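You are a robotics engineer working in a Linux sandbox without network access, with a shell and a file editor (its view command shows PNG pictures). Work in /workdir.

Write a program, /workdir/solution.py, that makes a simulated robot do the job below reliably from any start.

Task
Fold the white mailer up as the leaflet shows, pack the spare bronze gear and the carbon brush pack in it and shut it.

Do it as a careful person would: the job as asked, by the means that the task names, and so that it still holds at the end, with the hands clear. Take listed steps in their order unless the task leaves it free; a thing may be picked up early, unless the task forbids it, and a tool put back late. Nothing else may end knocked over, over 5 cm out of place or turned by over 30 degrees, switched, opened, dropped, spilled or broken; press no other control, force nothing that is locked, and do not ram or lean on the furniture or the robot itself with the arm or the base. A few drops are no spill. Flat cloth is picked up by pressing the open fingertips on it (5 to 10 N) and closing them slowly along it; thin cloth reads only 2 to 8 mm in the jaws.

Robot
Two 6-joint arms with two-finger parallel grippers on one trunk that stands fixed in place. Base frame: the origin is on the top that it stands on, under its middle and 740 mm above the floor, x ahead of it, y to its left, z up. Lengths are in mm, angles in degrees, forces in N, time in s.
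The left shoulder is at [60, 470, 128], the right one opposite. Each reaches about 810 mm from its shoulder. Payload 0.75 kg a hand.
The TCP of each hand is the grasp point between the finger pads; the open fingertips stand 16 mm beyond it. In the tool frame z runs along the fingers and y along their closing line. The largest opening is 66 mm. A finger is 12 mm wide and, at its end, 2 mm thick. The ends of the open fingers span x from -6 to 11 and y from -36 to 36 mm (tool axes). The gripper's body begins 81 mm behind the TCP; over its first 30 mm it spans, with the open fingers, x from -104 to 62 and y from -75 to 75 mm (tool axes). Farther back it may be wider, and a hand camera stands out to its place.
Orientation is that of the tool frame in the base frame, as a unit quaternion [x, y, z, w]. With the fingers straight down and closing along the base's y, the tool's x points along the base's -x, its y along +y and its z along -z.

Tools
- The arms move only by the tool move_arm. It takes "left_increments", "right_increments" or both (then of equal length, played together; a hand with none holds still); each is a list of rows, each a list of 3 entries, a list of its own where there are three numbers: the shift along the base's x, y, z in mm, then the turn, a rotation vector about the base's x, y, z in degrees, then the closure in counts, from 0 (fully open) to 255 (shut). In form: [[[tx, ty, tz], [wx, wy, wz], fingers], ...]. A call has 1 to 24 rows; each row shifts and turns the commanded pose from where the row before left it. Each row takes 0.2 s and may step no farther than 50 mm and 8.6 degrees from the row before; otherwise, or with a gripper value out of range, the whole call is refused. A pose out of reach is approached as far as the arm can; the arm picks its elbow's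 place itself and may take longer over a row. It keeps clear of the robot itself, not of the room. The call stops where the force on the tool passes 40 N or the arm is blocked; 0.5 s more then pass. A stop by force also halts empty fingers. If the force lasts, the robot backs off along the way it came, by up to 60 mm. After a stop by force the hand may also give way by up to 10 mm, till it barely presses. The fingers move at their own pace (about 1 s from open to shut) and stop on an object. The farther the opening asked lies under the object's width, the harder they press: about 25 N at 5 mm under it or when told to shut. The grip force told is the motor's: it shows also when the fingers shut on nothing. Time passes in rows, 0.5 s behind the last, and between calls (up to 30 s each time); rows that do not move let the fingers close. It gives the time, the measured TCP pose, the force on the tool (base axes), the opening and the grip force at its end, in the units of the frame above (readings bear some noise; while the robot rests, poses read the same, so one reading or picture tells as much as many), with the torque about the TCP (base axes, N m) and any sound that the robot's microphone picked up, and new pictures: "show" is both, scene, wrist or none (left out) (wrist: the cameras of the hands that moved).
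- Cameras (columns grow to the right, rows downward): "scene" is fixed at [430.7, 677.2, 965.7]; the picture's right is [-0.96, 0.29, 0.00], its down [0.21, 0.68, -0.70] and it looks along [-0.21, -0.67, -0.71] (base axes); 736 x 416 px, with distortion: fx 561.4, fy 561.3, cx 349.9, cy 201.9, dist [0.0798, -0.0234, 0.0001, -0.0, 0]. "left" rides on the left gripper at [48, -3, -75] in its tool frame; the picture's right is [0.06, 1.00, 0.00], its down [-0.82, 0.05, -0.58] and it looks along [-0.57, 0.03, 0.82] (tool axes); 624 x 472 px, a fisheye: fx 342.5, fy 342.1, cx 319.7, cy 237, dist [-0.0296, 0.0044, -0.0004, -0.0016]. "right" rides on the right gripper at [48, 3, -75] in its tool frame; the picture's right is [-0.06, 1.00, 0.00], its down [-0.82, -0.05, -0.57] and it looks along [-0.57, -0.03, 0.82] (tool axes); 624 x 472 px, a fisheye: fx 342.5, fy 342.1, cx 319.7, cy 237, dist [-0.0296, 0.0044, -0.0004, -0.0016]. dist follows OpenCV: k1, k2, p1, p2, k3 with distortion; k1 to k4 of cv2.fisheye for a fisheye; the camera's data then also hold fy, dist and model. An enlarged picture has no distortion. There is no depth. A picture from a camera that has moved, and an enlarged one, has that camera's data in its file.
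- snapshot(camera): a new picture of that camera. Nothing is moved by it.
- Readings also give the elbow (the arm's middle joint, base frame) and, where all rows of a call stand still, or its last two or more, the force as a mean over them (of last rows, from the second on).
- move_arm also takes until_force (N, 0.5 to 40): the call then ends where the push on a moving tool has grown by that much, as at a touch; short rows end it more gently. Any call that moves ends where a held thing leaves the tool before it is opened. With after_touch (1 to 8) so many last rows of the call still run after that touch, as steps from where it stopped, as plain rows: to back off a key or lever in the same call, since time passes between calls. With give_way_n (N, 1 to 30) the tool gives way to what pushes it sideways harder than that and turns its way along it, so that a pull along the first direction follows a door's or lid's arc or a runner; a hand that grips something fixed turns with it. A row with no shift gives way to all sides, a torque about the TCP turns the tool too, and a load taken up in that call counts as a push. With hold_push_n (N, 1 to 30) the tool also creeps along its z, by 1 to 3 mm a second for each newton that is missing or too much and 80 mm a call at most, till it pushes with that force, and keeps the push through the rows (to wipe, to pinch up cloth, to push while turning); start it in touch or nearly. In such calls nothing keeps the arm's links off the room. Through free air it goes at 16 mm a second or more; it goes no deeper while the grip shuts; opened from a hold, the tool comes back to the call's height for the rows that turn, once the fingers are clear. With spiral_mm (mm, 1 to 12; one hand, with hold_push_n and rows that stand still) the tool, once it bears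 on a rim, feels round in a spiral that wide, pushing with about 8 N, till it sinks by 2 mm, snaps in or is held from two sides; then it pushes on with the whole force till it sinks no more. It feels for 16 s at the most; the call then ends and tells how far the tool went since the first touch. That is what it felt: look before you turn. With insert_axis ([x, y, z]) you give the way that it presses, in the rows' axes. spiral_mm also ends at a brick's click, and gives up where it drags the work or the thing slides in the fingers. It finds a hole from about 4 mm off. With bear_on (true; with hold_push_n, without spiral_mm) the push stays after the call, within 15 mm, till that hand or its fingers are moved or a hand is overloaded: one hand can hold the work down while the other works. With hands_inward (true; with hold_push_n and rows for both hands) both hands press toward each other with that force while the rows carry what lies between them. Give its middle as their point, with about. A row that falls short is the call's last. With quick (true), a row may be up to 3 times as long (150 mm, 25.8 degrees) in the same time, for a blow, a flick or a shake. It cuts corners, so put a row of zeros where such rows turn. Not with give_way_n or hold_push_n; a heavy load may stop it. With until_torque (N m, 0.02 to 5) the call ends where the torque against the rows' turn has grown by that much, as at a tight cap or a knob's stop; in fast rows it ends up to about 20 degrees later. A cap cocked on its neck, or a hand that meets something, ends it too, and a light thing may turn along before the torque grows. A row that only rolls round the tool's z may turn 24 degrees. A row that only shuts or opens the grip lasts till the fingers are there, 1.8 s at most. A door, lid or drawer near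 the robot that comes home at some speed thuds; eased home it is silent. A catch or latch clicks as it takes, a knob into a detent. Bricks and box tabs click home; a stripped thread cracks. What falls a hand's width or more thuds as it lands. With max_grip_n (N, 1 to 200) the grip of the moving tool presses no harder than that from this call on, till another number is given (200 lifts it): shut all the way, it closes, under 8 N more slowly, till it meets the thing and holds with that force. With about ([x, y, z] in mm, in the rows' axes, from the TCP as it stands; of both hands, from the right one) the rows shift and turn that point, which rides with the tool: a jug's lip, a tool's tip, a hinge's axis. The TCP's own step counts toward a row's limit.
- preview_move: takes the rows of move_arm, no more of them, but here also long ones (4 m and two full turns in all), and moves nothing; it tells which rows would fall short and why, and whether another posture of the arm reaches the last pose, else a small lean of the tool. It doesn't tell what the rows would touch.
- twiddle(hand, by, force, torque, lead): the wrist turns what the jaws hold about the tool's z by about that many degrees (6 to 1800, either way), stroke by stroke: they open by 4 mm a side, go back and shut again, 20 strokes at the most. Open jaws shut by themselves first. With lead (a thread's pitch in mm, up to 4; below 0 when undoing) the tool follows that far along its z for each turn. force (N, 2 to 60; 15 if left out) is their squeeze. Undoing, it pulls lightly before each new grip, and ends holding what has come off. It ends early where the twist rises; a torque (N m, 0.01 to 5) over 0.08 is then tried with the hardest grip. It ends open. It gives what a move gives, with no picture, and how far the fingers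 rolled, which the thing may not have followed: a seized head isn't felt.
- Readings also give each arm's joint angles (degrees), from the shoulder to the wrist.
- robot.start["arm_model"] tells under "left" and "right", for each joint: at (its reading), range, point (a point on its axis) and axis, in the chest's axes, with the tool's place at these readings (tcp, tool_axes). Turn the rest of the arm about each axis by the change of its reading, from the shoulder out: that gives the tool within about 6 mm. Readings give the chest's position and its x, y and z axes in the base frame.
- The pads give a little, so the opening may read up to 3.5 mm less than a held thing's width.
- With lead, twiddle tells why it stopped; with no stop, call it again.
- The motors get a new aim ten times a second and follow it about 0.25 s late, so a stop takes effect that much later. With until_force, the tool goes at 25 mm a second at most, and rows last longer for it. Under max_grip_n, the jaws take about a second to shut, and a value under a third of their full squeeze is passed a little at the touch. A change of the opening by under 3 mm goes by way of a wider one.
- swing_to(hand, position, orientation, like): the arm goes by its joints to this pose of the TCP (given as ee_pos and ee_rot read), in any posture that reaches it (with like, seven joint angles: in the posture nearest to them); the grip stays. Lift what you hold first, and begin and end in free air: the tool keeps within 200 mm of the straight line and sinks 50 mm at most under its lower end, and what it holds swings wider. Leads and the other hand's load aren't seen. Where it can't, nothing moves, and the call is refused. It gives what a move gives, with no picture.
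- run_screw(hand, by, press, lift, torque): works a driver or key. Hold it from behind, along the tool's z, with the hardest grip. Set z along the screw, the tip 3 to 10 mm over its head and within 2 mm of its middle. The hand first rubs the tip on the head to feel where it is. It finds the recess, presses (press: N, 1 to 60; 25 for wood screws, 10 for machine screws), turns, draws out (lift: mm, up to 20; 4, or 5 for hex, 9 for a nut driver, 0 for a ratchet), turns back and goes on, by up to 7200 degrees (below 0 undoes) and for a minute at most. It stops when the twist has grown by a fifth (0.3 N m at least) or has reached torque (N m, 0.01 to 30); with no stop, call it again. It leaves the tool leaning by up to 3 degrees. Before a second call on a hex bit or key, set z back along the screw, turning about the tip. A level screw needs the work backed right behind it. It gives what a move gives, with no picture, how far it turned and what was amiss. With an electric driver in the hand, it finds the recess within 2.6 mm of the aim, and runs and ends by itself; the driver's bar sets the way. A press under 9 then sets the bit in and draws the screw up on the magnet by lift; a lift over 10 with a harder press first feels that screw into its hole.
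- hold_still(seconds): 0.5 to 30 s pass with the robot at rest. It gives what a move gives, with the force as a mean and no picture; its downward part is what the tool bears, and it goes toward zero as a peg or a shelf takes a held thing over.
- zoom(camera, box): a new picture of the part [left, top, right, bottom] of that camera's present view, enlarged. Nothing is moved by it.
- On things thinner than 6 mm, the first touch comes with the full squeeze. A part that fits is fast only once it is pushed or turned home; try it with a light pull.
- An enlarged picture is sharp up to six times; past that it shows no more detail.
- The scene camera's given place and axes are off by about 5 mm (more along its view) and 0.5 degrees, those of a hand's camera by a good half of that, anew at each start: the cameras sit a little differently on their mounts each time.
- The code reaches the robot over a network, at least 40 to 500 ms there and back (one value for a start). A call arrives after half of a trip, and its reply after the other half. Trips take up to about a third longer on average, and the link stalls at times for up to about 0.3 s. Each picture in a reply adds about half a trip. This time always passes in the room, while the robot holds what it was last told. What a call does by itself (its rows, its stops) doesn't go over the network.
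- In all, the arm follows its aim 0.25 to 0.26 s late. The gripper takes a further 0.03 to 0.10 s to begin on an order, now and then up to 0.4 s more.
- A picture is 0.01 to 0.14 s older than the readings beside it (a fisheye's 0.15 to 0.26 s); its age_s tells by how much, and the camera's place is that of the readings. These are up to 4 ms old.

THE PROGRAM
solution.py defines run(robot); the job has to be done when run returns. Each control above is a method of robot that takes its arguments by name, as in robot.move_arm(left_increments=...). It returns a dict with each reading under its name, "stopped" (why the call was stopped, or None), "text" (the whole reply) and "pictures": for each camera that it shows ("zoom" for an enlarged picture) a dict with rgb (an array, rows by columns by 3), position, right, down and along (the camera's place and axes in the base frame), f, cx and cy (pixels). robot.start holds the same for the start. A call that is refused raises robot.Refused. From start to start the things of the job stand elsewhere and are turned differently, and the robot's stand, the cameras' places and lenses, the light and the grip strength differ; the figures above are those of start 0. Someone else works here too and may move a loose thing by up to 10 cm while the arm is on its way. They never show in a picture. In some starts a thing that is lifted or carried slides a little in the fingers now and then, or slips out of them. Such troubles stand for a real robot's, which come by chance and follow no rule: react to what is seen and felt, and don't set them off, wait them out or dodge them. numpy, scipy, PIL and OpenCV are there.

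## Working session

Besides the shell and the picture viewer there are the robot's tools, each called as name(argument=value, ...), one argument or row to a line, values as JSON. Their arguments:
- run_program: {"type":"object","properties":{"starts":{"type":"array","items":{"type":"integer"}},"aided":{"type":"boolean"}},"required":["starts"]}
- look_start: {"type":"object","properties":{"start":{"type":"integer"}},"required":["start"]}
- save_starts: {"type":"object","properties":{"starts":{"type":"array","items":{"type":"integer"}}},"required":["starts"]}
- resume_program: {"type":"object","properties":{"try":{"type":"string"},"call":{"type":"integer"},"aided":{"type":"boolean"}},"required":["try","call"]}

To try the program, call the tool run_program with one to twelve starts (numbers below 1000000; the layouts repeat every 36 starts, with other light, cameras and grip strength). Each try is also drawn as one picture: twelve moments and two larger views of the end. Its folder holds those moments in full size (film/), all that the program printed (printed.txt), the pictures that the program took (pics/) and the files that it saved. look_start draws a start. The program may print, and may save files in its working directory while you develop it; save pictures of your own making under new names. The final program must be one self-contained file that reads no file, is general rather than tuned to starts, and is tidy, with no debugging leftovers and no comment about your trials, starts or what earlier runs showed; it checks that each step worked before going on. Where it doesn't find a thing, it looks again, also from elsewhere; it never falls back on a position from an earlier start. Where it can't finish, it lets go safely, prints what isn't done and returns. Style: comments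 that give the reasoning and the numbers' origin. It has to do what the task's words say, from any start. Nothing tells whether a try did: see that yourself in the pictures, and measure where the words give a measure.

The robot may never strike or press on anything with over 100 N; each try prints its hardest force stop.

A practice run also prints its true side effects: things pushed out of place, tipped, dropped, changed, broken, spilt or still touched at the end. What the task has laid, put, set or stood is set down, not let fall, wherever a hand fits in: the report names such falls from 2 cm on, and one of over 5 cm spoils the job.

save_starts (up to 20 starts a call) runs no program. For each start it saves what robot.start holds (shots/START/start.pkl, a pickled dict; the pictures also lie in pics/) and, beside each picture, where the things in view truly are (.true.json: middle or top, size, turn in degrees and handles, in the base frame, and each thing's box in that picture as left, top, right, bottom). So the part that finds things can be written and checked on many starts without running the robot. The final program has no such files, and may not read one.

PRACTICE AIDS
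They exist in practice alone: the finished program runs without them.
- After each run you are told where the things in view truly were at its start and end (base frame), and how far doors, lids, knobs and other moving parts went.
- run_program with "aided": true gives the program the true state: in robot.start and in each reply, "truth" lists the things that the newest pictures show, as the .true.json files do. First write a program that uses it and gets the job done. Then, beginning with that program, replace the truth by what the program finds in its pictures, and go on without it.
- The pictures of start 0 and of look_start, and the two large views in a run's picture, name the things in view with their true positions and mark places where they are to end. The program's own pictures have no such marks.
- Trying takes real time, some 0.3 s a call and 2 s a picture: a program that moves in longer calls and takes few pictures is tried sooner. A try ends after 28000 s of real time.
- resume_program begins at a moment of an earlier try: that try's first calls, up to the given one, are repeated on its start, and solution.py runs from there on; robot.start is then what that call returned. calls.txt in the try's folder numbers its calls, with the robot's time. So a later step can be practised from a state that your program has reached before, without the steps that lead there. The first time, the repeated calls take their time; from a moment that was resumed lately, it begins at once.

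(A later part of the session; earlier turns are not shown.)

```bash
cd /workdir; cat src/50_rig.py src/60_moves.py; cat dev/common.py dev/debug.py
```

```text
# ---------------------------------------------------------------- moving
OPEN, SHUT = 0, 255


class Trouble(Exception):
    """A step can't be done or didn't work."""


class Aim:
    """A point of a hand's path: fingertips' middle, tool axes, closure (None: as before), push (N)."""

    def __init__(self, tip, R, grip=None, force=(0, 0, 0)):
        self.tip, self.R, self.grip, self.force = np.array(tip, float), R, grip, np.array(force, float)

    def moved(self, M, origin):
        return Aim(origin + M @ self.tip, M @ self.R, self.grip, M @ self.force)

    def toward(self, other, t):
        return Aim(self.tip + t * (other.tip - self.tip), exp_rot(t * log_rot(other.R @ self.R.T)) @ self.R,
                   other.grip, self.force + t * (other.force - self.force))


class Rig:
    """Moves the hands along paths given in the mailer's frame, and takes pictures into the tracker."""

    def __init__(self, robot):
        self.robot, self.reply = robot, robot.start
        self.arms = {hand: Arm(robot.start, hand) for hand in HANDS}
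        self.tracker = Tracker(self.arms)
        self.goal = {hand: Aim(*arm.pose(), OPEN) for hand, arm in self.arms.items()}     # base frame

    def call(self, tool, **arguments):
        self.reply = getattr(self.robot, tool)(**arguments)
        if 'left_ee_pos' in self.reply:
            for arm in self.arms.values():
                arm.read(self.reply)
        debug_call(self, tool)  # DEV
        return self.reply

    def local(self, hand):
        """Where a hand truly is, in the mailer's frame."""
        (M, origin), (tip, R) = self.tracker.frame(), self.arms[hand].pose()
        return M.T @ (tip - origin), M.T @ R

    def move(self, step=30.0, touch=(), frame=None, options=None, **paths):
        """left, right: an Aim or a list of them, passed together. step is the longest shift of a row.

        touch names the hands that may end up pressing on something without having been told to push.
        """
        M, origin = frame or self.tracker.frame()
        paths = {hand: path if isinstance(path, list) else [path] for hand, path in paths.items()}
        plan, at = {hand: [] for hand in paths}, {hand: self.goal[hand] for hand in paths}
        count = max(map(len, paths.values()))
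        for i in range(count):
            ends, rows = {}, 1.0
            for hand, path in paths.items():
                end = ends[hand] = path[min(i, len(path) - 1)].moved(M, origin)
                end.grip = at[hand].grip if end.grip is None else end.grip
                rows = max(rows, np.linalg.norm(end.tip - at[hand].tip) / step,
                           np.linalg.norm(end.force - at[hand].force) / 4,
                           np.degrees(np.linalg.norm(log_rot(end.R @ at[hand].R.T))) / min(7.0, 0.7 * step))
            rows = int(np.ceil(rows - 1e-6))
            shares = list(np.arange(1, rows + 1) / rows)
            if i == count - 1 and step > 12 and rows > 1:
                shares[-1:] = [1 - 0.3 / rows, 1.0]                 # ease out, or the joints overshoot
            for hand in paths:
                plan[hand] += [at[hand].toward(ends[hand], t) for t in shares]
            at = ends
        for hand, steps in plan.items():
            arm = self.arms[hand]
            q = arm.aim
            for i, aim in enumerate(steps):
                q = arm.solve(aim.tip, aim.R, q)
                if q is None:
                    raise Trouble(f'the {hand} hand cannot reach {np.round(aim.tip)}')
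                steps[i] = (q + arm.give(q, aim.force), aim.grip)
        return self.play(plan, at, touch, options)

    def swing(self, wrist=1, **aims):
        """Go by the joints through free air: this gets past the straight wrist, where poses don't tell the way."""
        M, origin = self.tracker.frame()
        aims = {hand: aim.moved(M, origin) for hand, aim in aims.items()}
        ends, rows = {}, 1
        for hand, aim in aims.items():
            arm = self.arms[hand]
            aim.grip = arm.grip if aim.grip is None else aim.grip
            ends[hand] = arm.posture(aim.tip, aim.R, wrist)
            if ends[hand] is None:
                raise Trouble(f'the {hand} hand cannot reach {np.round(aim.tip)}')
            way = [arm.forward(arm.aim + t * (ends[hand] - arm.aim)) for t in np.linspace(0, 1, 11)]
            for a, b in zip(way, way[1:]):
                rows = max(rows, np.linalg.norm(b[0] - a[0]) / 4, np.degrees(np.linalg.norm(log_rot(b[1] @ a[1].T))) / .75)
            rows = max(rows, np.degrees(np.abs(ends[hand] - arm.aim).max()) / 10)
        rows = int(np.ceil(rows))
        shares = [*np.arange(1, rows) / rows, 1 - .3 / rows, 1]
        plan = {hand: [(self.arms[hand].aim + t * (q - self.arms[hand].aim), aims[hand].grip) for t in shares]
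                for hand, q in ends.items()}
        return self.play(plan, aims)

    def play(self, plan, ends, touch=(), options=None):
        """Send joint paths as rows. False if the robot stopped on the way."""
        for first in range(0, len(next(iter(plan.values()))), 24):
            rows = {hand + '_increments': [self.arms[hand].row(*s) for s in steps[first:first + 24]]
                    for hand, steps in plan.items()}
            reply = self.call('move_arm', **rows, **(options or {}))
            if reply['stopped'] or any('out of reach' in key for key in reply):
                for hand, arm in self.arms.items():     # a stop sets both commands to where the hands are
                    arm.command, arm.aim, arm.side, arm.trimmed = arm.reading, arm.q.copy(), np.zeros(6), 0
                    self.goal[hand] = Aim(*arm.pose(), arm.grip)
                debug_move(self, plan)  # DEV
                return False
        for hand in plan:
            self.goal[hand] = ends[hand]
            if hand not in touch and not ends[hand].force.any():
                self.arms[hand].trim(0.6)
        debug_move(self, plan)  # DEV
        return True

    def grip(self, hand, closure, newton=200, rows=1):
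        """Move the jaws alone; returns the opening."""
        self.arms[hand].grip = self.goal[hand].grip = closure
        self.call('move_arm', max_grip_n=newton, **{hand + '_increments': [[[0] * 3, [0] * 3, closure]] * rows})
        debug_move(self, [hand])  # DEV
        return self.arms[hand].width

    def ease(self, hand):
        """Stop pressing without moving: the command goes to where the joints stand."""
        arm = self.arms[hand]
        arm.aim, arm.side = arm.q.copy(), np.zeros(6)
        self.goal[hand] = Aim(*arm.pose(), arm.grip)
        self.call('move_arm', **{hand + '_increments': [arm.row(arm.q, arm.grip)]})
        debug_move(self, [hand])  # DEV

    def picture(self, source):
        cam = Camera(self.call('snapshot', camera=source)['pictures'][source])
        if source != 'scene':
            cam.q = self.arms[source].q.copy()
        return cam

    def look(self, *sources, share=0.6):
        return [self.tracker.update(self.picture(source), source, share) for source in sources]


# ---------------------------------------------------------------- ways to handle card
def flat(point, z=0.0):
    return np.array([point[0], point[1], z], float)


def finger_offset(R, opening=66.0):
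    """From the fingertips' middle to the lowest point of the lower fingertip's pad."""
    return -opening / 2 * np.sign(R[2, 1]) * R[:, 1] - 5.5 * np.clip(R[2, 0] / .15, -1, 1) * R[:, 0]


def lower_finger(point, R, force=(0, 0, 0)):
    """The aim that puts the lower of the open fingertips at a point."""
    return Aim(np.asarray(point, float) - finger_offset(R), R, OPEN, force)


def hold_down(rig, hand, point, R, newton=10.0):
    """Press the shut fingertips on card that lies on the table."""
    low = CARD + 5 * abs(R[2, 0])           # a tilted fingertip meets the card with its corner
    rig.move(**{hand: Aim(flat(point, low + 15), R, SHUT)})
    rig.move(step=5, **{hand: [Aim(flat(point, low + 2), R), Aim(flat(point, low), R, force=-newton * EZ)]})


def bending(angle):
    """The springy part of a first bend (degrees); the rest of it stays in the crease."""
    return min(angle, 6.3 + 0.45 * angle)


class Flap:
    """A flap that lies on the table, and the fingertip's places about its crease."""

    def __init__(self, edge, inward, radius, stiffness):
        self.inward, self.radius, self.stiffness = flat(inward), radius, stiffness
        self.crease = flat(edge) + radius * self.inward

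    def point(self, angle, past):
        """A point at this angle about the crease, so many mm past the flap's edge."""
        return self.crease + (self.radius - past) * (sind(angle) * EZ - cosd(angle) * self.inward)

    def path(self, R, *places):
        return [lower_finger(self.point(angle, past), R) for angle, past in places]

    def sweep(self, R, *places, strut=0.0):
        """The same with the push that the crease asks for, and one of strut newtons toward the crease."""
        return [lower_finger(self.point(a, past), R, self.stiffness * bending(a) / (self.radius - past)
                             * (cosd(a) * EZ + sind(a) * self.inward)
                             + strut * (cosd(a) * self.inward - sind(a) * EZ)) for a, past in places]


def lag(rig, hand):
    """How far a hand stays behind its goal, in the mailer's frame."""
    return rig.tracker.frame()[0].T @ (rig.goal[hand].tip - rig.arms[hand].pose()[0])


def catch_edge(rig, hand, flap, R):
    """Bring the outer of the open fingers to bear on a flat flap's cut edge, and lift that edge a little.

    The fingertip is set on the table and strained toward the edge. As the load comes off, it slides up to the edge.
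    """
    for out in (3, 4, 2, 5):
        rig.move(**{hand: lower_finger(flap.point(0, -out) + 12 * EZ, R)})
        rig.tracker.may_have_slid(1.5, .5)
        rig.look(hand)
        flap.crease[2] = 0
        rig.move(step=4, touch=[hand], **{hand: [lower_finger(flap.point(0, -out) + z * EZ, R) for z in (3, 1, -1.5)]})
        flap.crease[2] = np.clip((rig.local(hand)[0] + finger_offset(R))[2], -1, 2.5)
        rig.move(step=8, touch=[hand], **{hand: [lower_finger(flap.point(0, past) - EZ, R) for past in (-out, 0, 4)]})
        rig.move(step=8, touch=[hand], **{hand: [lower_finger(flap.point(0, 4) + z * EZ, R)
                                                 for z in (-.6, -.3, 0, .5, 1.5, 4, 7)]})
        held = lag(rig, hand) @ flap.inward
        if held > 2.2:
            return
    raise Trouble('a flap could not be lifted off the table')


def get_under(rig, hand, flap, steep, shallow):
    """Get the outer of the open fingers under a flat flap; it ends there, with the flap at about 30 degrees.

    The fingertip, set on the table, bears on the cut edge, and friction takes the edge up with it. The crease
    keeps some of that bend, so the next pass finds a gap, and the edge lies on the finger's pad.
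    """
    catch_edge(rig, hand, flap, steep)
    rig.move(step=8, touch=[hand], **{hand: flap.sweep(steep, (7, 0), strut=4) + flap.sweep(steep, *[(a, 0) for a in range(12, 62, 7)], strut=7)})
    rig.move(step=14, **{hand: flap.path(steep, (50, -12)) + flap.path(shallow, (20, -14), (5, -9))})
    rig.move(step=7, touch=[hand], **{hand: flap.path(shallow, (4, 0), (5, 7)) + flap.sweep(shallow, (14, 8), (24, 8), (32, 8))})
def lean(side, deg, roll=0, swing=0):
    R = tool_axes([-side * sind(deg), 0, -cosd(deg)], [0, -side, 0])
    return spin(EX, swing) @ R @ spin(EZ, roll)
def calibrate(rig):
    for h in HANDS:
        cam = Camera(rig.robot.start['pictures'][h]); cam.q = rig.arms[h].q.copy(); rig.tracker.see_fingers(cam, h)
    views = [(70, 10, 150, 0, 0, 0), (120, -20, 110, 25, 70, 0), (130, 20, 100, 30, -70, 0), (110, -60, 90, 15, 0, 20), (160, 0, 70, 25, 0, 0)]
    for u, v, z, ln, roll, sw in views:
        rig.move(**{h: Aim((s * max(u, 115), v, z), lean(s, ln, roll * s, sw), OPEN) for h, s in (('left', 1), ('right', -1))})
        rig.look('left', 'right')
    rig.look('scene')
    for h in HANDS:
        c = rig.arms[h].calibration; log(h, np.degrees(c[:10]), c[10:13], np.degrees(c[13:]))
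def leaning(deg, toward, jaws):
    """tool leaning by deg toward a compass direction (0=+u, 90=+v); jaws = direction of tool y"""
    return tool_axes([-sind(deg) * cosd(toward), -sind(deg) * sind(toward), -cosd(deg)], jaws)
def now(n): return DBG['truth'].get('white mailer ' + n, {'now': None})['now']
def A(n): return now(n) or 0
def sync(rig, spread=2):
    rig.tracker.expect(spread, **{SHORT[n[13:]]: t['now'] for n, t in DBG['truth'].items() if 'now' in t and n[13:] in SHORT})


# ---------------------------------------------------------------- DEV harness
import pickle, os, traceback, time
T0 = time.time()
np.set_printoptions(precision=1, suppress=True, linewidth=170)
DBG = dict(calls=0, truth={}, fresh=set(), n=0)
def log(*a):
    with open('log.txt', 'a') as f: print(*a, file=f)
SHORT = {'front wall': 'front', 'back wall': 'back', 'lid': 'lid', 'tuck flap': 'flap'}
for _k, _s in (('right', '+'), ('left', '-')):
    SHORT.update({_k + ' front ear': 'front ear' + _s, _k + ' back ear': 'back ear' + _s, _k + ' outer wall': 'outer' + _s,
                  _k + ' wall top': 'top' + _s, _k + ' inner wall': 'inner' + _s, _k + ' lid wing': 'wing' + _s})
def abbr(n): return n.replace('front ear', 'fe').replace('back ear', 'be').replace('outer', 'o').replace('inner', 'i').replace('top', 't').replace('wing', 'w')
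def debug_call(rig, tool):
    DBG['calls'] += 1; DBG['clock'] = rig.reply.get('clock', DBG.get('clock'))
    DBG['fresh'] = set()
    for t in rig.reply.get('truth', []):
        DBG['truth'][t['name']] = t; DBG['fresh'].add(t['name'])
    for l in rig.reply['text'].split('\n'):
        if not l.startswith(('clock', 'left_', 'right_', 'chest', 'left joints', 'right joints', 'stops so far')) and 'times; it has' not in l and l.strip() not in ('', 'taken') and not l.startswith('taken'):
            log('   !', l[:200])
def truth_line():
    o = []
    for n in DBG['truth']:
        t = DBG['truth'][n]
        if n not in DBG['fresh']: continue
        if n == 'white mailer': o.insert(0, f"M({t['centre'][0]:.0f},{t['centre'][1]:.0f},{t['centre'][2]:.0f}) y{t['yaw']:.0f} t{t['tilt']}")
        elif 'now' in t and abs(t['now']) > .9: o.append(f"{abbr(SHORT[n[13:]])}={t['now']:.0f}")
    return ' '.join(o)
def debug_move(rig, paths):
    M, c = rig.tracker.frame(); o = f"#{DBG['calls']} {DBG['clock']:.0f}s/{time.time() - T0:.0f}"
    for h in paths:
        a = rig.arms[h]
        o += f" {h[0].upper()}{rig.local(h)[0]} e{M.T @ (a.pose()[0] - rig.goal[h].tip)} F{np.round(M.T @ a.force).astype(int)}" + (f" w{a.width}" if 0.3 < a.width < 65 else '') + (f' q{np.degrees(a.q[3:]).astype(int)}' if a.q[4] < .3 else '')
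    log(o, '|', truth_line())
    with open('rec.pkl', 'ab') as f:
        pickle.dump({h: (a.q, a.command, a.force, a.side, DBG['calls']) for h, a in rig.arms.items() if h in paths}, f)
def debug_match(tr, cam, source, agree, in_view, good, x):
    sd = np.sqrt(np.diag(tr.P))
    log(f"#{DBG['calls']} match {source} {agree}/{in_view} {'ok' if good else 'BAD'} ({x[0]:.1f},{x[1]:.1f}) y{np.degrees(x[2]):.1f} sd{sd[:2]}",
        ' '.join(f'{abbr(n)}={a:.0f}~{s:.0f}' for n, a, s in zip(HINGES, x[CREASES], sd[CREASES]) if abs(a) > 1 or s > 1), '|', truth_line())
    im = cv2.resize(cam.rgb[:, :, ::-1], None, fx=1, fy=1)
    px = tr.linearise(cam, source, np.r_[x, np.zeros(6)] if source != 'scene' else x)[0]
    for p in px: cv2.circle(im, (int(p[0] * 16), int(p[1] * 16)), 14, (0, 0, 255), -1, cv2.LINE_AA, 4)
    cv2.imwrite(f"m{DBG['calls']:03d}_{source}.jpg", im)
def checkpoint(rig, name):
    r, rep = rig.robot, rig.reply; rig.robot = rig.reply = None
    st = dict(rig.__dict__); st['arms'] = {h: a.__dict__ for h, a in rig.arms.items()}; st['goal'] = {h: (g.tip, g.R, g.grip, g.force) for h, g in rig.goal.items()}; st['tracker'] = {k: v for k, v in rig.tracker.__dict__.items() if k != 'arms'}
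    pickle.dump((st, DBG), open(f'ck_{name}.pkl', 'wb')); rig.robot, rig.reply = r, rep
    log(f"== checkpoint {name} call {DBG['calls']}")
def restore(robot, path):
    st, d = pickle.load(open(path, 'rb')); DBG.update(d)
    rig = Rig.__new__(Rig); rig.__dict__.update(st); rig.robot, rig.reply = robot, robot.start
    rig.goal = {h: Aim(*(g if len(g) > 2 else (*g, 0))) for h, g in st['goal'].items()}
    rig.arms = {}
    for h in HANDS:
        a = rig.arms[h] = Arm.__new__(Arm); a.__dict__.update(st['arms'][h])
    rig.tracker = Tracker.__new__(Tracker); rig.tracker.__dict__.update(st['tracker']); rig.tracker.arms = rig.arms
    return rig
def truth_place(rig, mm=1., deg=.5):
    t = DBG['truth']['white mailer']; rig.tracker.put(t['centre'][0], t['centre'][1], np.radians(t['yaw']), mm, deg)
def see(rig, *src, w=170, at=(0, 30, 30)):
    """pictures for me: zoom on the mailer, hand cameras"""
    for s in src or ('zoom',):
        if s == 'zoom':
            if 'scene' not in DBG: DBG['scene'] = rig.call('snapshot', camera='scene')['pictures']['scene']
            c = Camera(DBG['scene']); M, o = rig.tracker.frame(); P = o + M @ np.array(at, float)
            x, y = c.project(P); r = w * 1.5 * c.f[0] / np.linalg.norm(P - c.p)
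            rig.call('zoom', camera='scene', box=[int(max(0, x - r)), int(max(0, y - r * .565)), int(min(736, x + r)), int(min(416, y + r * .565))])
        else: rig.call('snapshot', camera=s)
        log(f"#{DBG['calls']} see {s} |", truth_line())
def guarded(f):
    def run(robot):
        for t in robot.start.get('truth', []): DBG['truth'][t['name']] = t
        try: f(robot)
        except Exception: log(traceback.format_exc()[-900:]); print('EXC')
    return run
```

```bash
cd /workdir; cat src/10_geometry.py src/20_mailer.py; cat dev/e15.py dev/e16.py dev/e14.py
```

```text
import cv2
import numpy as np
from scipy.spatial.transform import Rotation

HANDS = ('left', 'right')
EX, EY, EZ = np.eye(3)


def unit(v):
    v = np.asarray(v, float)
    return v / np.linalg.norm(v)


def skew(a):
    return np.array([[0, -a[2], a[1]], [a[2], 0, -a[0]], [-a[1], a[0], 0]])


def turn(axis, angle):
    """Rotation matrix about a unit axis; angle in radians."""
    k = skew(axis)
    return np.eye(3) + np.sin(angle) * k + (1 - np.cos(angle)) * k @ k


def spin(axis, degrees):
    return turn(axis, np.radians(degrees))


def exp_rot(w):
    angle = np.linalg.norm(w)
    return turn(w / angle, angle) if angle > 1e-12 else np.eye(3)


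def log_rot(R):
    return Rotation.from_matrix(R).as_rotvec()


def sind(a):
    return np.sin(np.radians(a))


def cosd(a):
    return np.cos(np.radians(a))


def tool_axes(z, y):
    """Tool orientation with the fingers along z, closing as nearly as can be along y."""
    z = unit(z)
    y = unit(np.asarray(y, float) - z * np.dot(y, z))
    return np.column_stack([np.cross(y, z), y, z])


class Camera:
    """One picture with its lens model and its pose (columns of R: right, down, along)."""

    def __init__(self, data):
        self.rgb = np.asarray(data['rgb'])
        self.p = np.array(data['position'], float)
        self.R = Rotation.from_matrix(np.column_stack([data[k] for k in ('right', 'down', 'along')])).as_matrix()
        self.f = np.array([data['f'], data.get('fy', data['f'])], float)
        self.c = np.array([data['cx'], data['cy']], float)
        self.model = data.get('model')
        self.dist = data.get('dist')

    def project(self, points, pose=None):
        p, R = pose or (self.p, self.R)
        d = (np.asarray(points, float) - p) @ R
        xy, z, k = d[..., :2], d[..., 2:], self.dist
        if self.model == 'fisheye':
            r = np.linalg.norm(xy, axis=-1, keepdims=True) + 1e-9
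            t = np.arctan2(r, z)
            t2 = np.minimum(t * t, 2.5)
            xy = xy / r * t * (1 + t2 * (k[0] + t2 * (k[1] + t2 * (k[2] + t2 * k[3]))))
        else:
            xy = xy / np.maximum(z, 1e-3)
            if self.model == 'radial':
                r2 = np.minimum((xy * xy).sum(-1, keepdims=True), 2.0)
                xy = xy * (1 + r2 * (k[0] + r2 * (k[1] + r2 * k[4])))
        return xy * self.f + self.c


def sample(image, px):
    """Bilinear samples of an image at pixel places px[..., 2]; zero outside."""
    flat = np.clip(px, -1e4, 1e4).astype(np.float32).reshape(-1, px.shape[-2], 2)
    out = cv2.remap(image, flat[..., 0], flat[..., 1], cv2.INTER_LINEAR, borderMode=cv2.BORDER_CONSTANT)
    return out.reshape(px.shape[:-1] + image.shape[2:])


# ---------------------------------------------------------------- the mailer
# Mailer frame: origin under the floor's middle, u along the long side, v toward the lid, z up.
# The outline was measured on rectified pictures of the flat blank (mm).
CARD = 3.0


def make_panels():
    """name -> (parent, point on the crease, crease axis, outline, indices of the outline's sides that are no cut)."""
    def flip(points, su, sv=1):
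        return [(su * u, sv * v) for u, v in points]

    notch = [(10.6, -106.2), (9, -100.7), (4.5, -96.5)]
    corner = [(66.8, 200.7), (66.8, 230.5), (65.2, 238), (60.6, 244.8), (53.5, 249.4), (46, 251)]
    ear = [(80, 52), (120.3, 52), (124.3, 56), (124.3, 88), (99.6, 102.8), (80, 104)]
    wing = [(72, 109), (80, 110), (88, 113.5), (95, 118), (103.8, 126.3), (112, 136.5), (120, 149), (120, 176),
            (72, 193.6)]
    panels = {
        'floor': (None, (0, 0), (1, 0), [(83.3, 49), (-83.3, 49), (-83.3, -49), (83.3, -49)], (0, 1, 2, 3)),
        'front': ('floor', (0, -49), (-1, 0), [(80, -49), (-80, -49), (-80, -106.2)] + flip(notch, -1)
                  + [(0, -95.5)] + notch[::-1] + [(80, -106.2)], (0, 1, 10)),
        'back': ('floor', (0, 49), (1, 0), [(79.7, 49), (79.7, 107), (-79.7, 107), (-79.7, 49)], (0, 1, 2, 3)),
        'lid': ('back', (0, 107), (1, 0), [(72, 107), (72, 200.7), (-72, 200.7), (-72, 107)], (0, 1, 2, 3)),
        'flap': ('lid', (0, 200.7), (1, 0), corner + flip(corner, -1)[::-1], (11,)),
    }
    for s, k in ((1, '+'), (-1, '-')):
        axis = (0, -s)
        panels.update({
            'front ear' + k: ('front', (80 * s, 0), axis, flip(ear, s, -1), (5,)),
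            'back ear' + k: ('back', (80 * s, 0), axis, flip(ear, s), (5,)),
            'outer' + k: ('floor', (83.3 * s, 0), axis,
                          flip([(83.3, 50), (83.3, -50), (141.3, -50), (141.3, 50)], s), (0, 2)),
            'top' + k: ('outer' + k, (141.3 * s, 0), axis,
                        flip([(141.3, 45.7), (141.3, -45.7), (148.1, -45.4), (148.1, 45.4)], s), (0, 2)),
            'inner' + k: ('top' + k, (148.1 * s, 0), axis,
                          flip([(148.1, 45.4), (148.1, -45.4), (202.7, -42.7), (202.7, -11), (202.7, 11),
                                (202.7, 42.7)], s), (0, 3)),
            'wing' + k: ('lid', (71.6 * s, 0), axis, flip(wing, s), (8,)),
        })
    return {name: (parent, np.array([*at, CARD / 2]), np.array([*axis, 0.0]), np.array(outline, float), joined)
            for name, (parent, at, axis, outline, joined) in panels.items()}


PANELS = make_panels()
HINGES = list(PANELS)[1:]
SLOTS = [np.array([(73.9 * s, 10.9), (78.4 * s, 10.9), (78.4 * s, -10.9), (73.9 * s, -10.9)]) for s in (1, -1)]


def panel_poses(angles):
    """name -> (R, t) that carries a point of the flat blank to its place at these crease angles (degrees)."""
    poses = {'floor': (np.eye(3), np.zeros(3))}
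    for name in HINGES:
        parent, at, axis = PANELS[name][:3]
        Rp, tp = poses[parent]
        R = spin(axis, angles.get(name, 0.0))
        poses[name] = (Rp @ R, Rp @ (at - R @ at) + tp)
    return poses


def outline_samples(outline, skip=(), hole=False, gap=4.0):
    """Rows (u, v, outward normal) every few mm along an outline."""
    after = np.roll(outline, -1, 0)
    sense = np.sign(np.sum(outline[:, 0] * after[:, 1] - outline[:, 1] * after[:, 0])) * (-1 if hole else 1)
    rows = []
    for i, (a, b) in enumerate(zip(outline, after)):
        length = np.linalg.norm(b - a)
        if i not in skip and length >= gap:
            n = int(length / gap)
            rows += [[*(a + (b - a) * (k + .5) / n), sense * (b - a)[1] / length, -sense * (b - a)[0] / length]
                     for k in range(n)]
    return np.array(rows).reshape(-1, 4)


CUT_EDGES = {name: outline_samples(panel[3], panel[4]) for name, panel in PANELS.items()}
CUT_EDGES['floor'] = np.vstack([outline_samples(slot, hole=True) for slot in SLOTS])
@guarded
def run(robot):
    rig = restore(robot, '/workdir/runs/033_start32/ck_d.pkl'); tr = rig.tracker
    def inner(o, t, i, rho=17, off=1, w=66, ln=12):
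        P, T = panel_poses({'outer-': o, 'top-': t, 'inner-': i})['inner-']; R = lean(-1, ln, 90)
        y = R[:, 1] * np.sign(R[0, 1])
        return Aim(P @ np.array([-148.1 - rho, 0, -off]) + T - (w / 2 + 1) * y, R, 255 * (1 - w / 66))
    sync(rig); rig.move(right=[Aim((-135, 0, 125), lean(-1, 15, 90)), inner(51, 0, 27, rho=72, off=35), inner(51, 0, 27, off=30)], step=25)
    for p in (((51, 0, 27, 17, 12), (70, 2, 32, 17, 6), (88, 6, 40)), ((98, 20, 48),), ((98, 45, 50),), ((94, 68, 52),)):
        rig.move(right=[inner(*a) for a in p], step=8, touch=HANDS)
    see(rig, 'zoom', w=120)
    rig.move(right=[inner(92, 72, 54, w=w) for w in (58, 50, 42, 34)], step=5, touch=HANDS)
    rig.move(right=[inner(90, 85, 58, w=26, ln=8)], step=3, touch=HANDS)
    rig.move(right=[inner(90, 90, 72, w=19, ln=4, rho=20)], step=3, touch=HANDS)
    see(rig, 'zoom', w=120)
    V = lean(-1, 0, 90)
    rig.move(right=Aim((-80, 0, 34), V), step=3, touch=HANDS); checkpoint(rig, 'a')
    rig.grip('right', SHUT); see(rig, 'zoom', w=120); checkpoint(rig, 'b')
    rig.grip('right', 150)
    rig.move(right=[Aim((-80, 0, 90), V), Aim((-140, -20, 110), lean(-1, 25, 90), OPEN)], step=25)
    see(rig, 'zoom', 'right', w=120); checkpoint(rig, 'c')
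@guarded
def run(robot):
    rig = restore(robot, '/workdir/runs/035_start32/ck_b.pkl'); tr = rig.tracker
    V = lean(-1, 0, 90)
    rig.grip('right', SHUT, 10); p = rig.local('right')[0]
    for z, f in ((0, 10), (-2, 16), (-4, 20), (-7, 22), (-10, 22)):
        if not rig.move(right=Aim((-79, p[1], p[2] + z), V, force=(0, 0, -f)), step=3, touch=HANDS): break
    checkpoint(rig, 'a'); see(rig, 'zoom', w=120); p = rig.local('right')[0]
    rig.move(right=Aim(p, V), touch=HANDS)
    rig.grip('right', 150)
    rig.move(right=[Aim((-80, 0, 90), V), Aim((-140, -20, 110), lean(-1, 25, 90), OPEN)], step=25)
    see(rig, 'zoom', 'right', w=120); checkpoint(rig, 'c')
def A(n): return now(n) or 0
@guarded
def run(robot):
    rig = restore(robot, '/workdir/runs/027_start32/ck_b.pkl'); tr = rig.tracker
    L = lean(1, 33, 90)
    S1, S2 = lean(-1, 15, 90), lean(-1, 33, 90)
    f = Flap((-202.7, 22), (1, 0), 57, 1.)
    get_under(rig, 'right', f, S1, S2)
    def inner(o, H, rho, off=0):
        P, t = panel_poses({'outer-': o, 'top-': H / 2, 'inner-': H / 2})['inner-']
        return P @ np.array([-148.1 - rho, 15, -off]) + t
    for p in (((20, 28), (32, 33)), ((45, 38), (58, 42)), ((70, 46),)):
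        rig.move(right=[lower_finger(inner(o, H, 46), S2) for o, H in p], step=12, touch=HANDS)
    rig.move(right=[lower_finger(inner(*a), S2) for a in ((45, 30, 46), (25, 18, 46), (20, 15, 46, 12))], step=25)
    o, H = A('left outer wall'), A('left wall top') + A('left inner wall')
    see(rig, 'zoom'); checkpoint(rig, 'c')
    if o < 10: return
    S3 = lean(-1, 33, 90); g = Flap((-141.3, 10), (1, 0), 58, 2.)
    rig.move(right=[lower_finger(inner(o, H, 0, 14), S3)] + g.path(S3, (o - 8, 6)), step=14, touch=HANDS)
    for a in ((o + 10, o + 25), (75, 90), (105,)):
        rig.move(right=g.sweep(S3, *[(x, 6) for x in a]), step=12, touch=HANDS)
    see(rig, 'zoom')
    rig.move(right=g.path(S3, (80, 6), (55, 6), (35, 0), (35, -30)), step=25)
    see(rig, 'zoom', 'right'); checkpoint(rig, 'd')
```

```bash
cd /workdir; cat src/30_arm.py src/40_tracker.py; ls runs/038_start32 runs/038_start32/pics; tail -15 runs/038_start32/log.txt
```

```text
# ---------------------------------------------------------------- the arms
JOINTS = [0, 1, 3, 4, 5, 6]                 # of the seven readings; the third joint is fixed
TIP = np.array([2.5, 0.0, 14.5])            # middle of the fingertips in the tool frame, pads pressed in
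# Measured on slow to-and-fro moves: a joint trails its command by its dead band, and sags with its load.
DEAD_BAND = np.radians([0.2, 0.2, 0.43, 0.2, 0.22, 0.22])
BAND_GROWTH = np.radians([0.0, 0.1, 0.0, 0.0, 0.0, 0.0])          # per N m
SAG = np.radians([0.0, -0.14, -0.14, -0.7, -0.1, 0.0])          # per N m
STIFFNESS = np.array([43, 265, 227, 25, 45, 15])               # N m per radian
# An arm's calibration: joint zero errors (6), bending per N m at joints 2 to 5 (4), camera mount (3 + 3).
ARM_MEAN = np.r_[np.zeros(6), np.radians([0, -0.3, 0.1, 0.3]), np.zeros(6)]
ARM_SPREAD = np.r_[np.radians([1, 1.5, 1.5, 2.5, 2, 2.5]), np.radians([.08, .12, .4, .3]), [2.5] * 3,
                   np.radians([.25] * 3)]
JOINT_PLAY = np.radians([0.07, 0.07, 0.1, 0.15, 0.15, 0.15])    # what the calibration leaves unexplained


class Arm:
    """Kinematics of one arm, with what is known of its errors and of its commanded pose."""

    def __init__(self, start, hand):
        model = start['arm_model'][hand]
        chest = np.array(start['chest position'], float)
        self.hand = hand
        self.at = np.radians(np.array(model['at'])[JOINTS])
        self.limits = np.radians(np.array(model['range'])[JOINTS])
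        self.points = np.array(model['point'])[JOINTS] + chest
        self.axes = np.array([unit(a) for a in np.array(model['axis'])[JOINTS]])
        self.tcp = np.array(model['tcp']) + chest
        self.tool = Rotation.from_matrix(np.array(model['tool_axes']).T).as_matrix()
        self.calibration = ARM_MEAN.copy()
        self.read(start)
        self.command = self.forward(self.q + SAG * self.load(self.q))[:2]
        self.aim = self.q.copy()            # joint angles last asked for
        self.side = np.zeros(6)             # which edge of its dead band each joint stands on
        self.grip = self.trimmed = 0

    def read(self, reply):
        # The pose is told more finely than the joint angles, so the angles are refined from it.
        q = np.radians(np.array(reply[self.hand + '_joint angles'])[JOINTS])
        p = np.array(reply[self.hand + '_ee_pos'], float)
        R = Rotation.from_quat(reply[self.hand + '_ee_rot']).as_matrix()
        p0, R0, J = self.forward(q)[:3]
        J = J * np.array([1, 1, 1, 150, 150, 150])[:, None]
        self.q = q + np.linalg.solve(J.T @ J + 2500 * np.eye(6), J.T @ np.r_[p - p0, 150 * log_rot(R @ R0.T)])
        self.reading = (p, R)
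        self.width = reply[self.hand + '_width']
        self.force = np.array(reply[self.hand + '_force'], float)

    def forward(self, q):
        """TCP, tool axes, Jacobian, joint axes and joint points at these angles."""
        R, t, axes, points = np.eye(3), np.zeros(3), np.empty((6, 3)), np.empty((6, 3))
        for i in range(6):
            axes[i], points[i] = R @ self.axes[i], R @ self.points[i] + t
            R = R @ turn(self.axes[i], q[i] - self.at[i])
            t = points[i] - R @ self.points[i]
        p = R @ self.tcp + t
        return p, R @ self.tool, np.vstack([np.cross(axes, p - points).T, axes.T]), axes, points

    def load(self, q):
        """Gravity torque on each joint (N m), from rough link masses."""
        p, R, _, axes, at = self.forward(q)
        mass = np.array([0, 0.8, 0.32, 0.41, 0.12, 0.6])
        centre = np.array([at[0], .3 * at[1] + .7 * at[2], .5 * (at[2] + at[3]), .3 * at[3] + .7 * at[4], at[5],
                           p + R @ [-15, 0, -85]])
        beyond = np.cumsum(mass[::-1])[::-1]
        lever = np.cumsum((mass[:, None] * centre)[::-1], 0)[::-1] - beyond[:, None] * at
        return -9.81e-3 * (lever[:, 1] * axes[:, 0] - lever[:, 0] * axes[:, 1])

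    def error(self, q, calibration=None):
        """True joint angles less the motors' readings."""
        c = self.calibration if calibration is None else calibration
        return c[:6] + np.r_[0, c[6:10], 0] * self.load(q)

    def pose(self, q=None):
        """True place of the fingertips' middle and true tool axes."""
        q = self.q if q is None else q
        p, R = self.forward(q + self.error(q))[:2]
        return p + R @ TIP, R

    def solve(self, tip, R, q):
        """Motor angles near q that truly put the fingertips there; None where out of reach."""
        p, error = tip - R @ TIP, self.error(q)
        q = q.copy()
        for i in range(40):
            p0, R0, J = self.forward(q + error)[:3]
            J = J * np.array([1, 1, 1, 200, 200, 200])[:, None]
            miss = np.r_[p - p0, 200 * log_rot(R @ R0.T)]
            if i > 1 and np.abs(miss).max() < 0.05:
                inside = np.all(q > self.limits[:, 0] + .02) and np.all(q < self.limits[:, 1] - .02)
                return q if inside else None
            step = np.linalg.solve(J.T @ J + 4 * np.eye(6), J.T @ miss)
            q += step * min(1.0, 0.3 / (np.abs(step).max() + 1e-12))
            if i % 4 == 0:
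                error = self.error(q)
        return None

    def posture(self, tip, R, wrist):
        """Motor angles for a pose with the wrist bent down (+1) or up (-1), whatever the present ones."""
        toward = tip - 200 * R[:, 2] - self.points[0]
        for roll in (0, 1.5, -1.5):
            for twist in (0, 1.5, -1.5):
                q = self.solve(tip, R, np.array([np.arctan2(toward[1], toward[0]), .2, 2, roll, wrist, twist]))
                if q is not None and q[4] * wrist > 0:
                    return q
        return None

    def give(self, q, force):
        """How far the joints must be sent beyond q for the fingertips to push with that force."""
        _, R, J = self.forward(q)[:3]
        return (J[:3] + np.cross(J[3:].T, R @ TIP).T).T @ force * 1e-3 / STIFFNESS

    def lead(self, q):
        load = self.load(q)
        return (DEAD_BAND + BAND_GROWTH * np.abs(load)) * self.side + SAG * load

    def row(self, q, grip):
        """The row of move_arm that brings the motors to q: the command leads by the dead band and the sag."""
        self.side = np.clip(self.side + (q - self.aim) / np.radians(0.08), -1, 1)
        self.aim, self.grip = q, grip
        p, R = self.forward(q + self.lead(q))[:2]
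        shift, twist = p - self.command[0], np.degrees(log_rot(R @ self.command[1].T))
        share = min(1.0, 49.5 / (np.linalg.norm(shift) + 1e-9), 8.5 / (np.linalg.norm(twist) + 1e-9))
        self.command = (self.command[0] + share * shift, exp_rot(share * np.radians(twist)) @ self.command[1])
        return [(share * shift).tolist(), (share * twist).tolist(), int(round(grip))]

    def trim(self, gain):
        """In free air the readings tell where the command lies; it is never told."""
        p, R = self.forward(self.q + self.lead(self.q))[:2]
        p0, R0 = self.command
        if self.trimmed > 2 and np.linalg.norm(p - p0) > 5:
            return                          # it has met something
        self.trimmed += 1
        self.command = (p0 + gain * (p - p0), exp_rot(gain * log_rot(R @ R0.T)) @ R0)
        self.aim = self.q.copy()


# ---------------------------------------------------------------- seeing
# One Kalman filter holds the mailer's place (x, y, yaw), its creases, both arms' calibration and the
# scene camera's error. Every picture is matched against the mailer's cut edges.
PLACE = slice(0, 3)
CREASES = slice(3, 3 + len(HINGES))
ARM_STATE = {'left': slice(19, 35), 'right': slice(35, 51)}
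SCENE_STATE = slice(51, 57)
STATES = 57


def finger_rim():
    """Points and directions along three edges of each open finger, as its own camera sees them (tool frame)."""
    edges = np.array([[(15.3, 47.3, -14.9), (8.85, 35.3, 15.1)], [(8.85, 32.8, 15.1), (-.6, 32.8, 15.1)],
                      [(-.6, 32.8, 15.1), (-10.7, 35.4, -14.9)]])
    t = np.linspace(.12, .88, 8)[:, None]
    points = [(a + t * (b - a)) * [1, s, 1] for s in (1, -1) for a, b in edges]
    ways = [np.tile(s * unit(b - a) * [1, s, 1], (len(t), 1)) for s in (1, -1) for a, b in edges]
    return np.vstack(points), np.vstack(ways)


RIM, RIM_WAY = finger_rim()


class Tracker:
    def __init__(self, arms):
        self.arms = arms
        self.x = np.zeros(STATES)
        spread = np.zeros(STATES)
        for hand in HANDS:
            self.x[ARM_STATE[hand]], spread[ARM_STATE[hand]] = ARM_MEAN, ARM_SPREAD
        spread[SCENE_STATE] = np.r_[[6.0] * 3, np.radians([0.5] * 3)]
        self.P = np.diag(spread ** 2)
        self.loosen(CREASES, 1e-3)

    def loosen(self, index, spread):
        """Forget what is known of some states, down to this spread."""
        index = np.arange(STATES)[index]
        self.P[index, :] = self.P[:, index] = 0
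        self.P[index, index] = np.square(spread)

    def put(self, x, y, yaw, mm, degrees):
        self.x[PLACE] = x, y, yaw
        self.loosen(PLACE, [mm, mm, np.radians(degrees)])

    def may_have_slid(self, mm, degrees):
        self.P[PLACE, PLACE] += np.diag(np.square([mm, mm, np.radians(degrees)]))

    def expect(self, spread, **angles):
        for name, angle in angles.items():
            i = CREASES.start + HINGES.index(name)
            self.x[i] = angle
            self.loosen([i], spread)

    def frame(self, x=None):
        x = self.x if x is None else x
        return turn(EZ, x[2]), np.array([x[0], x[1], 0.0])

    def angles(self, x=None):
        return dict(zip(HINGES, (self.x if x is None else x)[CREASES]))

    def camera_pose(self, cam, source, x=None):
        """True pose of a picture's camera; states beyond the filter's own are this picture's joint play."""
        x = self.x if x is None else x
        if source == 'scene':
            return cam.p + x[SCENE_STATE][:3], exp_rot(x[SCENE_STATE][3:]) @ cam.R
        arm, c = self.arms[source], x[ARM_STATE[source]]
        play = x[STATES:] if len(x) > STATES else 0.0
        p0, R0 = arm.forward(cam.q)[:2]
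        p, R = arm.forward(cam.q + arm.error(cam.q, c) + play)[:2]
        return p + R @ (R0.T @ (cam.p - p0) + c[10:13]), R @ exp_rot(c[13:]) @ R0.T @ cam.R

    def camera_twists(self, cam, source, x):
        """Shift (about the origin) and turn of the camera for a unit change of each state."""
        out = np.zeros((len(x), 6))
        p = self.camera_pose(cam, source, x)[0]
        if source == 'scene':
            mount, first = np.eye(3), SCENE_STATE.start
        else:
            arm, first = self.arms[source], ARM_STATE[source].start
            _, mount, _, axes, points = arm.forward(cam.q + arm.error(cam.q, x[ARM_STATE[source]]))
            joints = np.c_[np.cross(points, axes), axes]
            out[first:first + 6] = out[STATES:] = joints
            out[first + 6:first + 10] = (joints * arm.load(cam.q)[:, None])[1:5]
            first += 10
        out[first:first + 3, :3] = mount.T
        out[first + 3:first + 6] = np.c_[np.cross(p, mount.T), mount.T]
        return out

    def edges(self, x, eye):
        """The cut edges that can be seen from a point: places, tangents, outward normals, state Jacobians."""
        M, origin = self.frame(x)
        poses = {n: (M @ R, M @ t + origin) for n, (R, t) in panel_poses(self.angles(x)).items()}
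        points, normals, faces, owner = [], [], [], []
        for i, (name, (R, t)) in enumerate(poses.items()):
            e = CUT_EDGES[name]
            height = CARD if (R.T @ (eye - t))[2] > CARD / 2 else 0.0       # of the face toward the camera
            points.append(np.c_[e[:, :2], np.full(len(e), height)] @ R.T + t)
            normals.append(e[:, 2:] @ R[:, :2].T)
            faces.append(np.tile(R[:, 2], (len(e), 1)))
            owner += [i] * len(e)
        points, normals, faces, owner = np.vstack(points), np.vstack(normals), np.vstack(faces), np.array(owner)
        ray = eye - points
        seen = np.abs((ray * faces).sum(1)) > 0.15 * np.linalg.norm(ray, axis=1)
        for i, (name, (R, t)) in enumerate(poses.items()):
            local, to_eye = (points - t) @ R, ray @ R
            along = (CARD / 2 - local[:, 2]) / np.where(np.abs(to_eye[:, 2]) < 1e-6, 1e-6, to_eye[:, 2])
            hit = local[:, :2] + along[:, None] * to_eye[:, :2]
            seen &= ~((owner != i) & (along > 0) & (along < 1) & (sample(*panel_mask(name, hit)) > 0))
        J = np.zeros((len(points), 3, CREASES.stop))
        J[:, 0, 0] = J[:, 1, 1] = 1
        J[:, :, 2] = np.cross(EZ, points - origin)
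        for i, name in enumerate(PANELS):
            while name != 'floor':
                parent, at, axis = PANELS[name][:3]
                R, t = poses[name]
                J[owner == i, :, CREASES.start + HINGES.index(name)] = np.radians(
                    np.cross(R @ axis, points[owner == i] - R @ at - t))
                name = parent
        return points[seen], np.cross(normals, faces)[seen], normals[seen], J[seen]

    def linearise(self, cam, source, x):
        """Pixel places and pixel normals of the visible edges, and how the states shift them along these."""
        pose = self.camera_pose(cam, source, x)
        points, tangents, normals, J = self.edges(x, pose[0])
        px = cam.project(points, pose)
        D = np.stack([cam.project(points + .1 * e, pose) - px for e in np.eye(3)], -1) / .1
        across = np.einsum('nij,nj->ni', D, tangents)[:, ::-1] * [1, -1]
        across /= np.linalg.norm(across, axis=1, keepdims=True) + 1e-9
        g = np.einsum('ni,nij->nj', across, D)
        sense = np.sign((g * normals).sum(1))[:, None]
        across, g = across * sense, g * sense
        H = -np.c_[g, np.cross(points, g)] @ self.camera_twists(cam, source, x).T
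        H[:, :CREASES.stop] = np.einsum('nj,njk->nk', g, J)
        inside = (px > 0).all(1) & (px < cam.rgb.shape[1::-1]).all(1) & ((points - pose[0]) @ pose[1][:, 2] > 15)
        return px[inside], across[inside], H[inside]

    def match(self, cam, source, seed=0):
        """Fit the states to one picture. Returns (edge points that agree, edge points in view, x, P)."""
        light, clear = edge_images(cam.rgb)
        x0, P0 = self.x, self.P
        if source != 'scene':
            x0 = np.r_[x0, np.zeros(6)]
            P0 = np.block([[P0, np.zeros((STATES, 6))], [np.zeros((6, STATES)), np.diag(JOINT_PLAY ** 2)]])
        values, vectors = np.linalg.eigh(P0 / np.outer(*[np.sqrt(np.diag(P0))] * 2))
        root = np.sqrt(np.diag(P0))[:, None] * vectors * np.sqrt(np.maximum(values, 0))
        # y is the change of the states in units of their spread, so its prior is the unit normal.
        y, rng = np.zeros(len(x0)), np.random.default_rng(seed)
        px, across, H = self.linearise(cam, source, x0)
        if len(px) < 15:
            return 0, 0, self.x, self.P
        reach = 2.5 * np.percentile(np.linalg.norm(H @ root, axis=1), 90)
        while reach > 8:
            # Too unsure for nearest-edge matching: try many likely states against the blurred picture.
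            G = H @ root
            _, size, modes = np.linalg.svd(G, full_matrices=False)
            size = size[:8] / np.sqrt(len(px))
            tries = rng.normal(size=(2500, len(size))) * np.minimum(1.2, reach / 2.5 / size) @ modes[:len(size)]
            tries[0] = 0
            s = np.arange(-int(2 * reach), int(2 * reach) + 1.0)
            gain = step_profiles(cv2.GaussianBlur(light, (0, 0), reach / 14), clear, px, across, s, reach / 8)
            shift = np.clip(np.rint(tries @ G.T - s[0]), 0, len(s) - 1).astype(int)
            score = np.clip(gain, -.1, .3)[np.arange(len(px)), shift].sum(1) - .3 * ((y + tries) ** 2).sum(1)
            y = y + tries[np.argmax(score)]
            px, across, H = self.linearise(cam, source, x0 + root @ y)
            if len(px) < 15:
                return 0, 0, self.x, self.P
            reach *= 0.55
        for reach in (8, 6, 4, 3, 2):
            s = np.arange(-reach - 1, reach + 1.1, .5)
            gain = step_profiles(light, clear, px, across, s, .5) * np.exp(-.5 * (s / reach) ** 2)
            k, i = gain[:, 1:-1].argmax(1) + 1, np.arange(len(px))
            a, b, c = gain[i, k - 1], gain[i, k], gain[i, k + 1]
            offset = s[k] + .25 * np.clip((a - c) / (a - 2 * b + c - 1e-9), -2, 2)
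            in_view = sample(clear, px) > .9
            found = in_view & (b > .04)
            G, r, step = (H @ root)[found], offset[found], np.zeros(len(y))
            for _ in range(6):
                # Neighbouring points err together, so each counts as good to 1.5 px only.
                w = 1 / (1 + ((r - G @ step) / (.15 * reach + .2)) ** 2) / 1.5 ** 2
                A = G.T @ (G * w[:, None]) + np.eye(len(y))
                step = np.linalg.solve(A, G.T @ (w * r) - y)
            y = y + step
            agree = int((np.abs(r - G @ step) < 1).sum())
            if reach > 2:
                px, across, H = self.linearise(cam, source, x0 + root @ y)
                if len(px) < 15:
                    return 0, 0, self.x, self.P
        P = root @ np.linalg.solve(A, root.T)
        return agree, int(in_view.sum()), (x0 + root @ y)[:STATES], P[:STATES, :STATES]

    def see_fingers(self, cam, hand):
        """The open fingers' outline shows how the camera truly sits on the hand."""
        p, R = self.arms[hand].forward(cam.q)[:2]
        pose = R.T @ (cam.p - p), R.T @ cam.R
        light = np.log(cv2.GaussianBlur(cam.rgb.max(2).astype(np.float32), (0, 0), .8) + 15)
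        across = (cam.project(RIM + .1 * RIM_WAY, pose) - cam.project(RIM, pose))[:, ::-1] * [1, -1]
        across /= np.linalg.norm(across, axis=1, keepdims=True)
        shift = np.zeros(3)
        for count, mm, half in ((9, 1.0, 3.0), (4, .25, 1.5), (4, .08, 1.0)):
            tries = shift + mm * (np.indices([2 * count + 1] * 3).reshape(3, -1).T - count)
            px = cam.project(RIM - tries[:, None], pose)
            score = np.clip(sample(light, px - half * across) - sample(light, px + half * across), -.3, .8).mean(1)
            shift = tries[score.argmax()]
        if score.max() < 0.25:
            return False
        H = np.zeros((3, STATES))
        H[:, ARM_STATE[hand].stop - 6:ARM_STATE[hand].stop] = np.c_[np.eye(3), -skew(TIP - pose[0])]
        gain = self.P @ H.T @ np.linalg.inv(H @ self.P @ H.T + 0.3 ** 2 * np.eye(3))
        self.accept(self.x + gain @ (shift - H @ self.x), self.P - gain @ H @ self.P)
        log(hand, 'fingers', shift, score.max())  # DEV
        return True

    def accept(self, x, P):
        self.x, self.P = x, (P + P.T) / 2 + 1e-12 * np.eye(STATES)
        for hand in HANDS:
            self.arms[hand].calibration = x[ARM_STATE[hand]]

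    def update(self, cam, source, share=0.6):
        """Take a picture in if enough of the edges in view agree with it."""
        agree, in_view, x, P = max((self.match(cam, source, seed) for seed in range(2)), key=lambda m: m[0])
        good = agree >= max(15, share * in_view)
        if good:
            self.accept(x, P)
        debug_match(self, cam, source, agree, in_view, good, x)  # DEV
        return good


MASK_ORIGIN = np.array([-215.0, -115.0])    # a corner beyond the flat blank; the masks have 1 px per mm
MASKS = {}
for _name, _panel in PANELS.items():
    MASKS[_name] = cv2.fillPoly(np.zeros((376, 431), np.uint8), [np.rint(_panel[3] - MASK_ORIGIN).astype(np.int32)], 1)


def panel_mask(name, points):
    return MASKS[name], points - MASK_ORIGIN


def edge_images(rgb):
    """The weakest colour channel (only white card is bright in it), and where the black robot isn't."""
    light = rgb.min(2).astype(np.float32)
    dark = (rgb.max(2) < 0.3 * np.percentile(light, 97)).astype(np.uint8)
    dark = cv2.dilate(cv2.morphologyEx(dark, cv2.MORPH_OPEN, np.ones((9, 9))), np.ones((7, 7)))
    clear = np.zeros_like(light)
    clear[3:-3, 3:-3] = 1 - dark[3:-3, 3:-3]
    return np.log(cv2.GaussianBlur(light, (0, 0), 0.7) + 20), clear


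def step_profiles(light, clear, px, across, s, half):
    """How much the picture darkens outward, at offsets s along each edge point's normal."""
    inner = px[:, None] + (s - half)[None, :, None] * across[:, None]
    outer = px[:, None] + (s + half)[None, :, None] * across[:, None]
    return (sample(light, inner) - sample(light, outer)) * sample(clear, inner) * sample(clear, outer)
runs/038_start32:
calls.txt
ck_a.pkl
ck_c.pkl
film
film.png
log.txt
pics
printed.txt
rec.pkl
solution.py

runs/038_start32/pics:
095_zoom.json
095_zoom.png
103_zoom.json
103_zoom.png
108_zoom.json
108_zoom.png
109_right.json
109_right.png
#73 101s/8 R[-78.7   2.2  25.3] e[1.3 2.2 3.3] F[-3  1 10] w9.0 | M(244,28,2) y91 t0 front=57 fe-=90 o-=90 t-=54 i-=124
#74 102s/10 R[-79.3   2.1  25. ] e[-0.3 -0.1 -0.3] F[-4  1 13] w8.3 | M(244,28,2) y91 t0 front=57 fe-=90 o-=90 t-=57 i-=122
#75 103s/12 R[-79.    2.2  23.9] e[-0.   0.   0.6] F[-3  0 21] w8.3 | M(244,28,2) y91 t0 front=57 fe-=90 o-=90 t-=58 i-=122
#76 104s/15 R[-78.9   2.3  21.4] e[0.1 0.1 0.1] F[ 2 -2 25] w9.0 | M(244,28,2) y91 t0 front=58 fe-=90 o-=90 t-=58 i-=121
#77 105s/16 R[-79.2   2.6  16.4] e[-0.2  0.5 -1.9] F[-2  0 24] w9.0 | M(244,28,2) y91 t0 front=58 fe-=90 o-=90 t-=59 i-=121
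#78 106s/18 R[-79.3   2.9  13. ] e[-0.3  0.7 -2.3] F[ 1 -2 24] w9.0 | M(244,28,2) y91 t0 front=58 fe-=90 o-=90 t-=59 i-=120
== checkpoint a call 78
#79 see zoom | M(244,28,2) y91 t0 front=58 fe-=90 o-=90 t-=60 i-=120
#80 108s/23 R[-79.    3.1  12. ] e[ 0.3  0.3 -1. ] F[ 6 -4 -8] w8.3 | M(244,28,2) y91 t0 front=58 fe-=90 o-=90 t-=60 i-=120
#81 109s/25 R[-76.3   3.2  15.8] e[3.  0.3 2.7] F[ 3 -1 -5] w27.5 | M(244,28,2) y91 t0 front=58 fe-=89 o-=89 t-=50 i-=115
#82 111s/31 R[-138.6  -20.2  111.5] e[ 1.4 -0.2  1.5] F[ 9 -7 -1] | M(244,28,2) y91 t0 front=58 fe-=73 o-=52 t-=33 i-=71
#83 see zoom | M(244,28,2) y91 t0 front=58 fe-=73 o-=52 t-=33 i-=71
#84 see right | M(244,28,2) y91 t0 front=58 fe-=73 o-=52 t-=33 i-=71
== checkpoint c call 84
```

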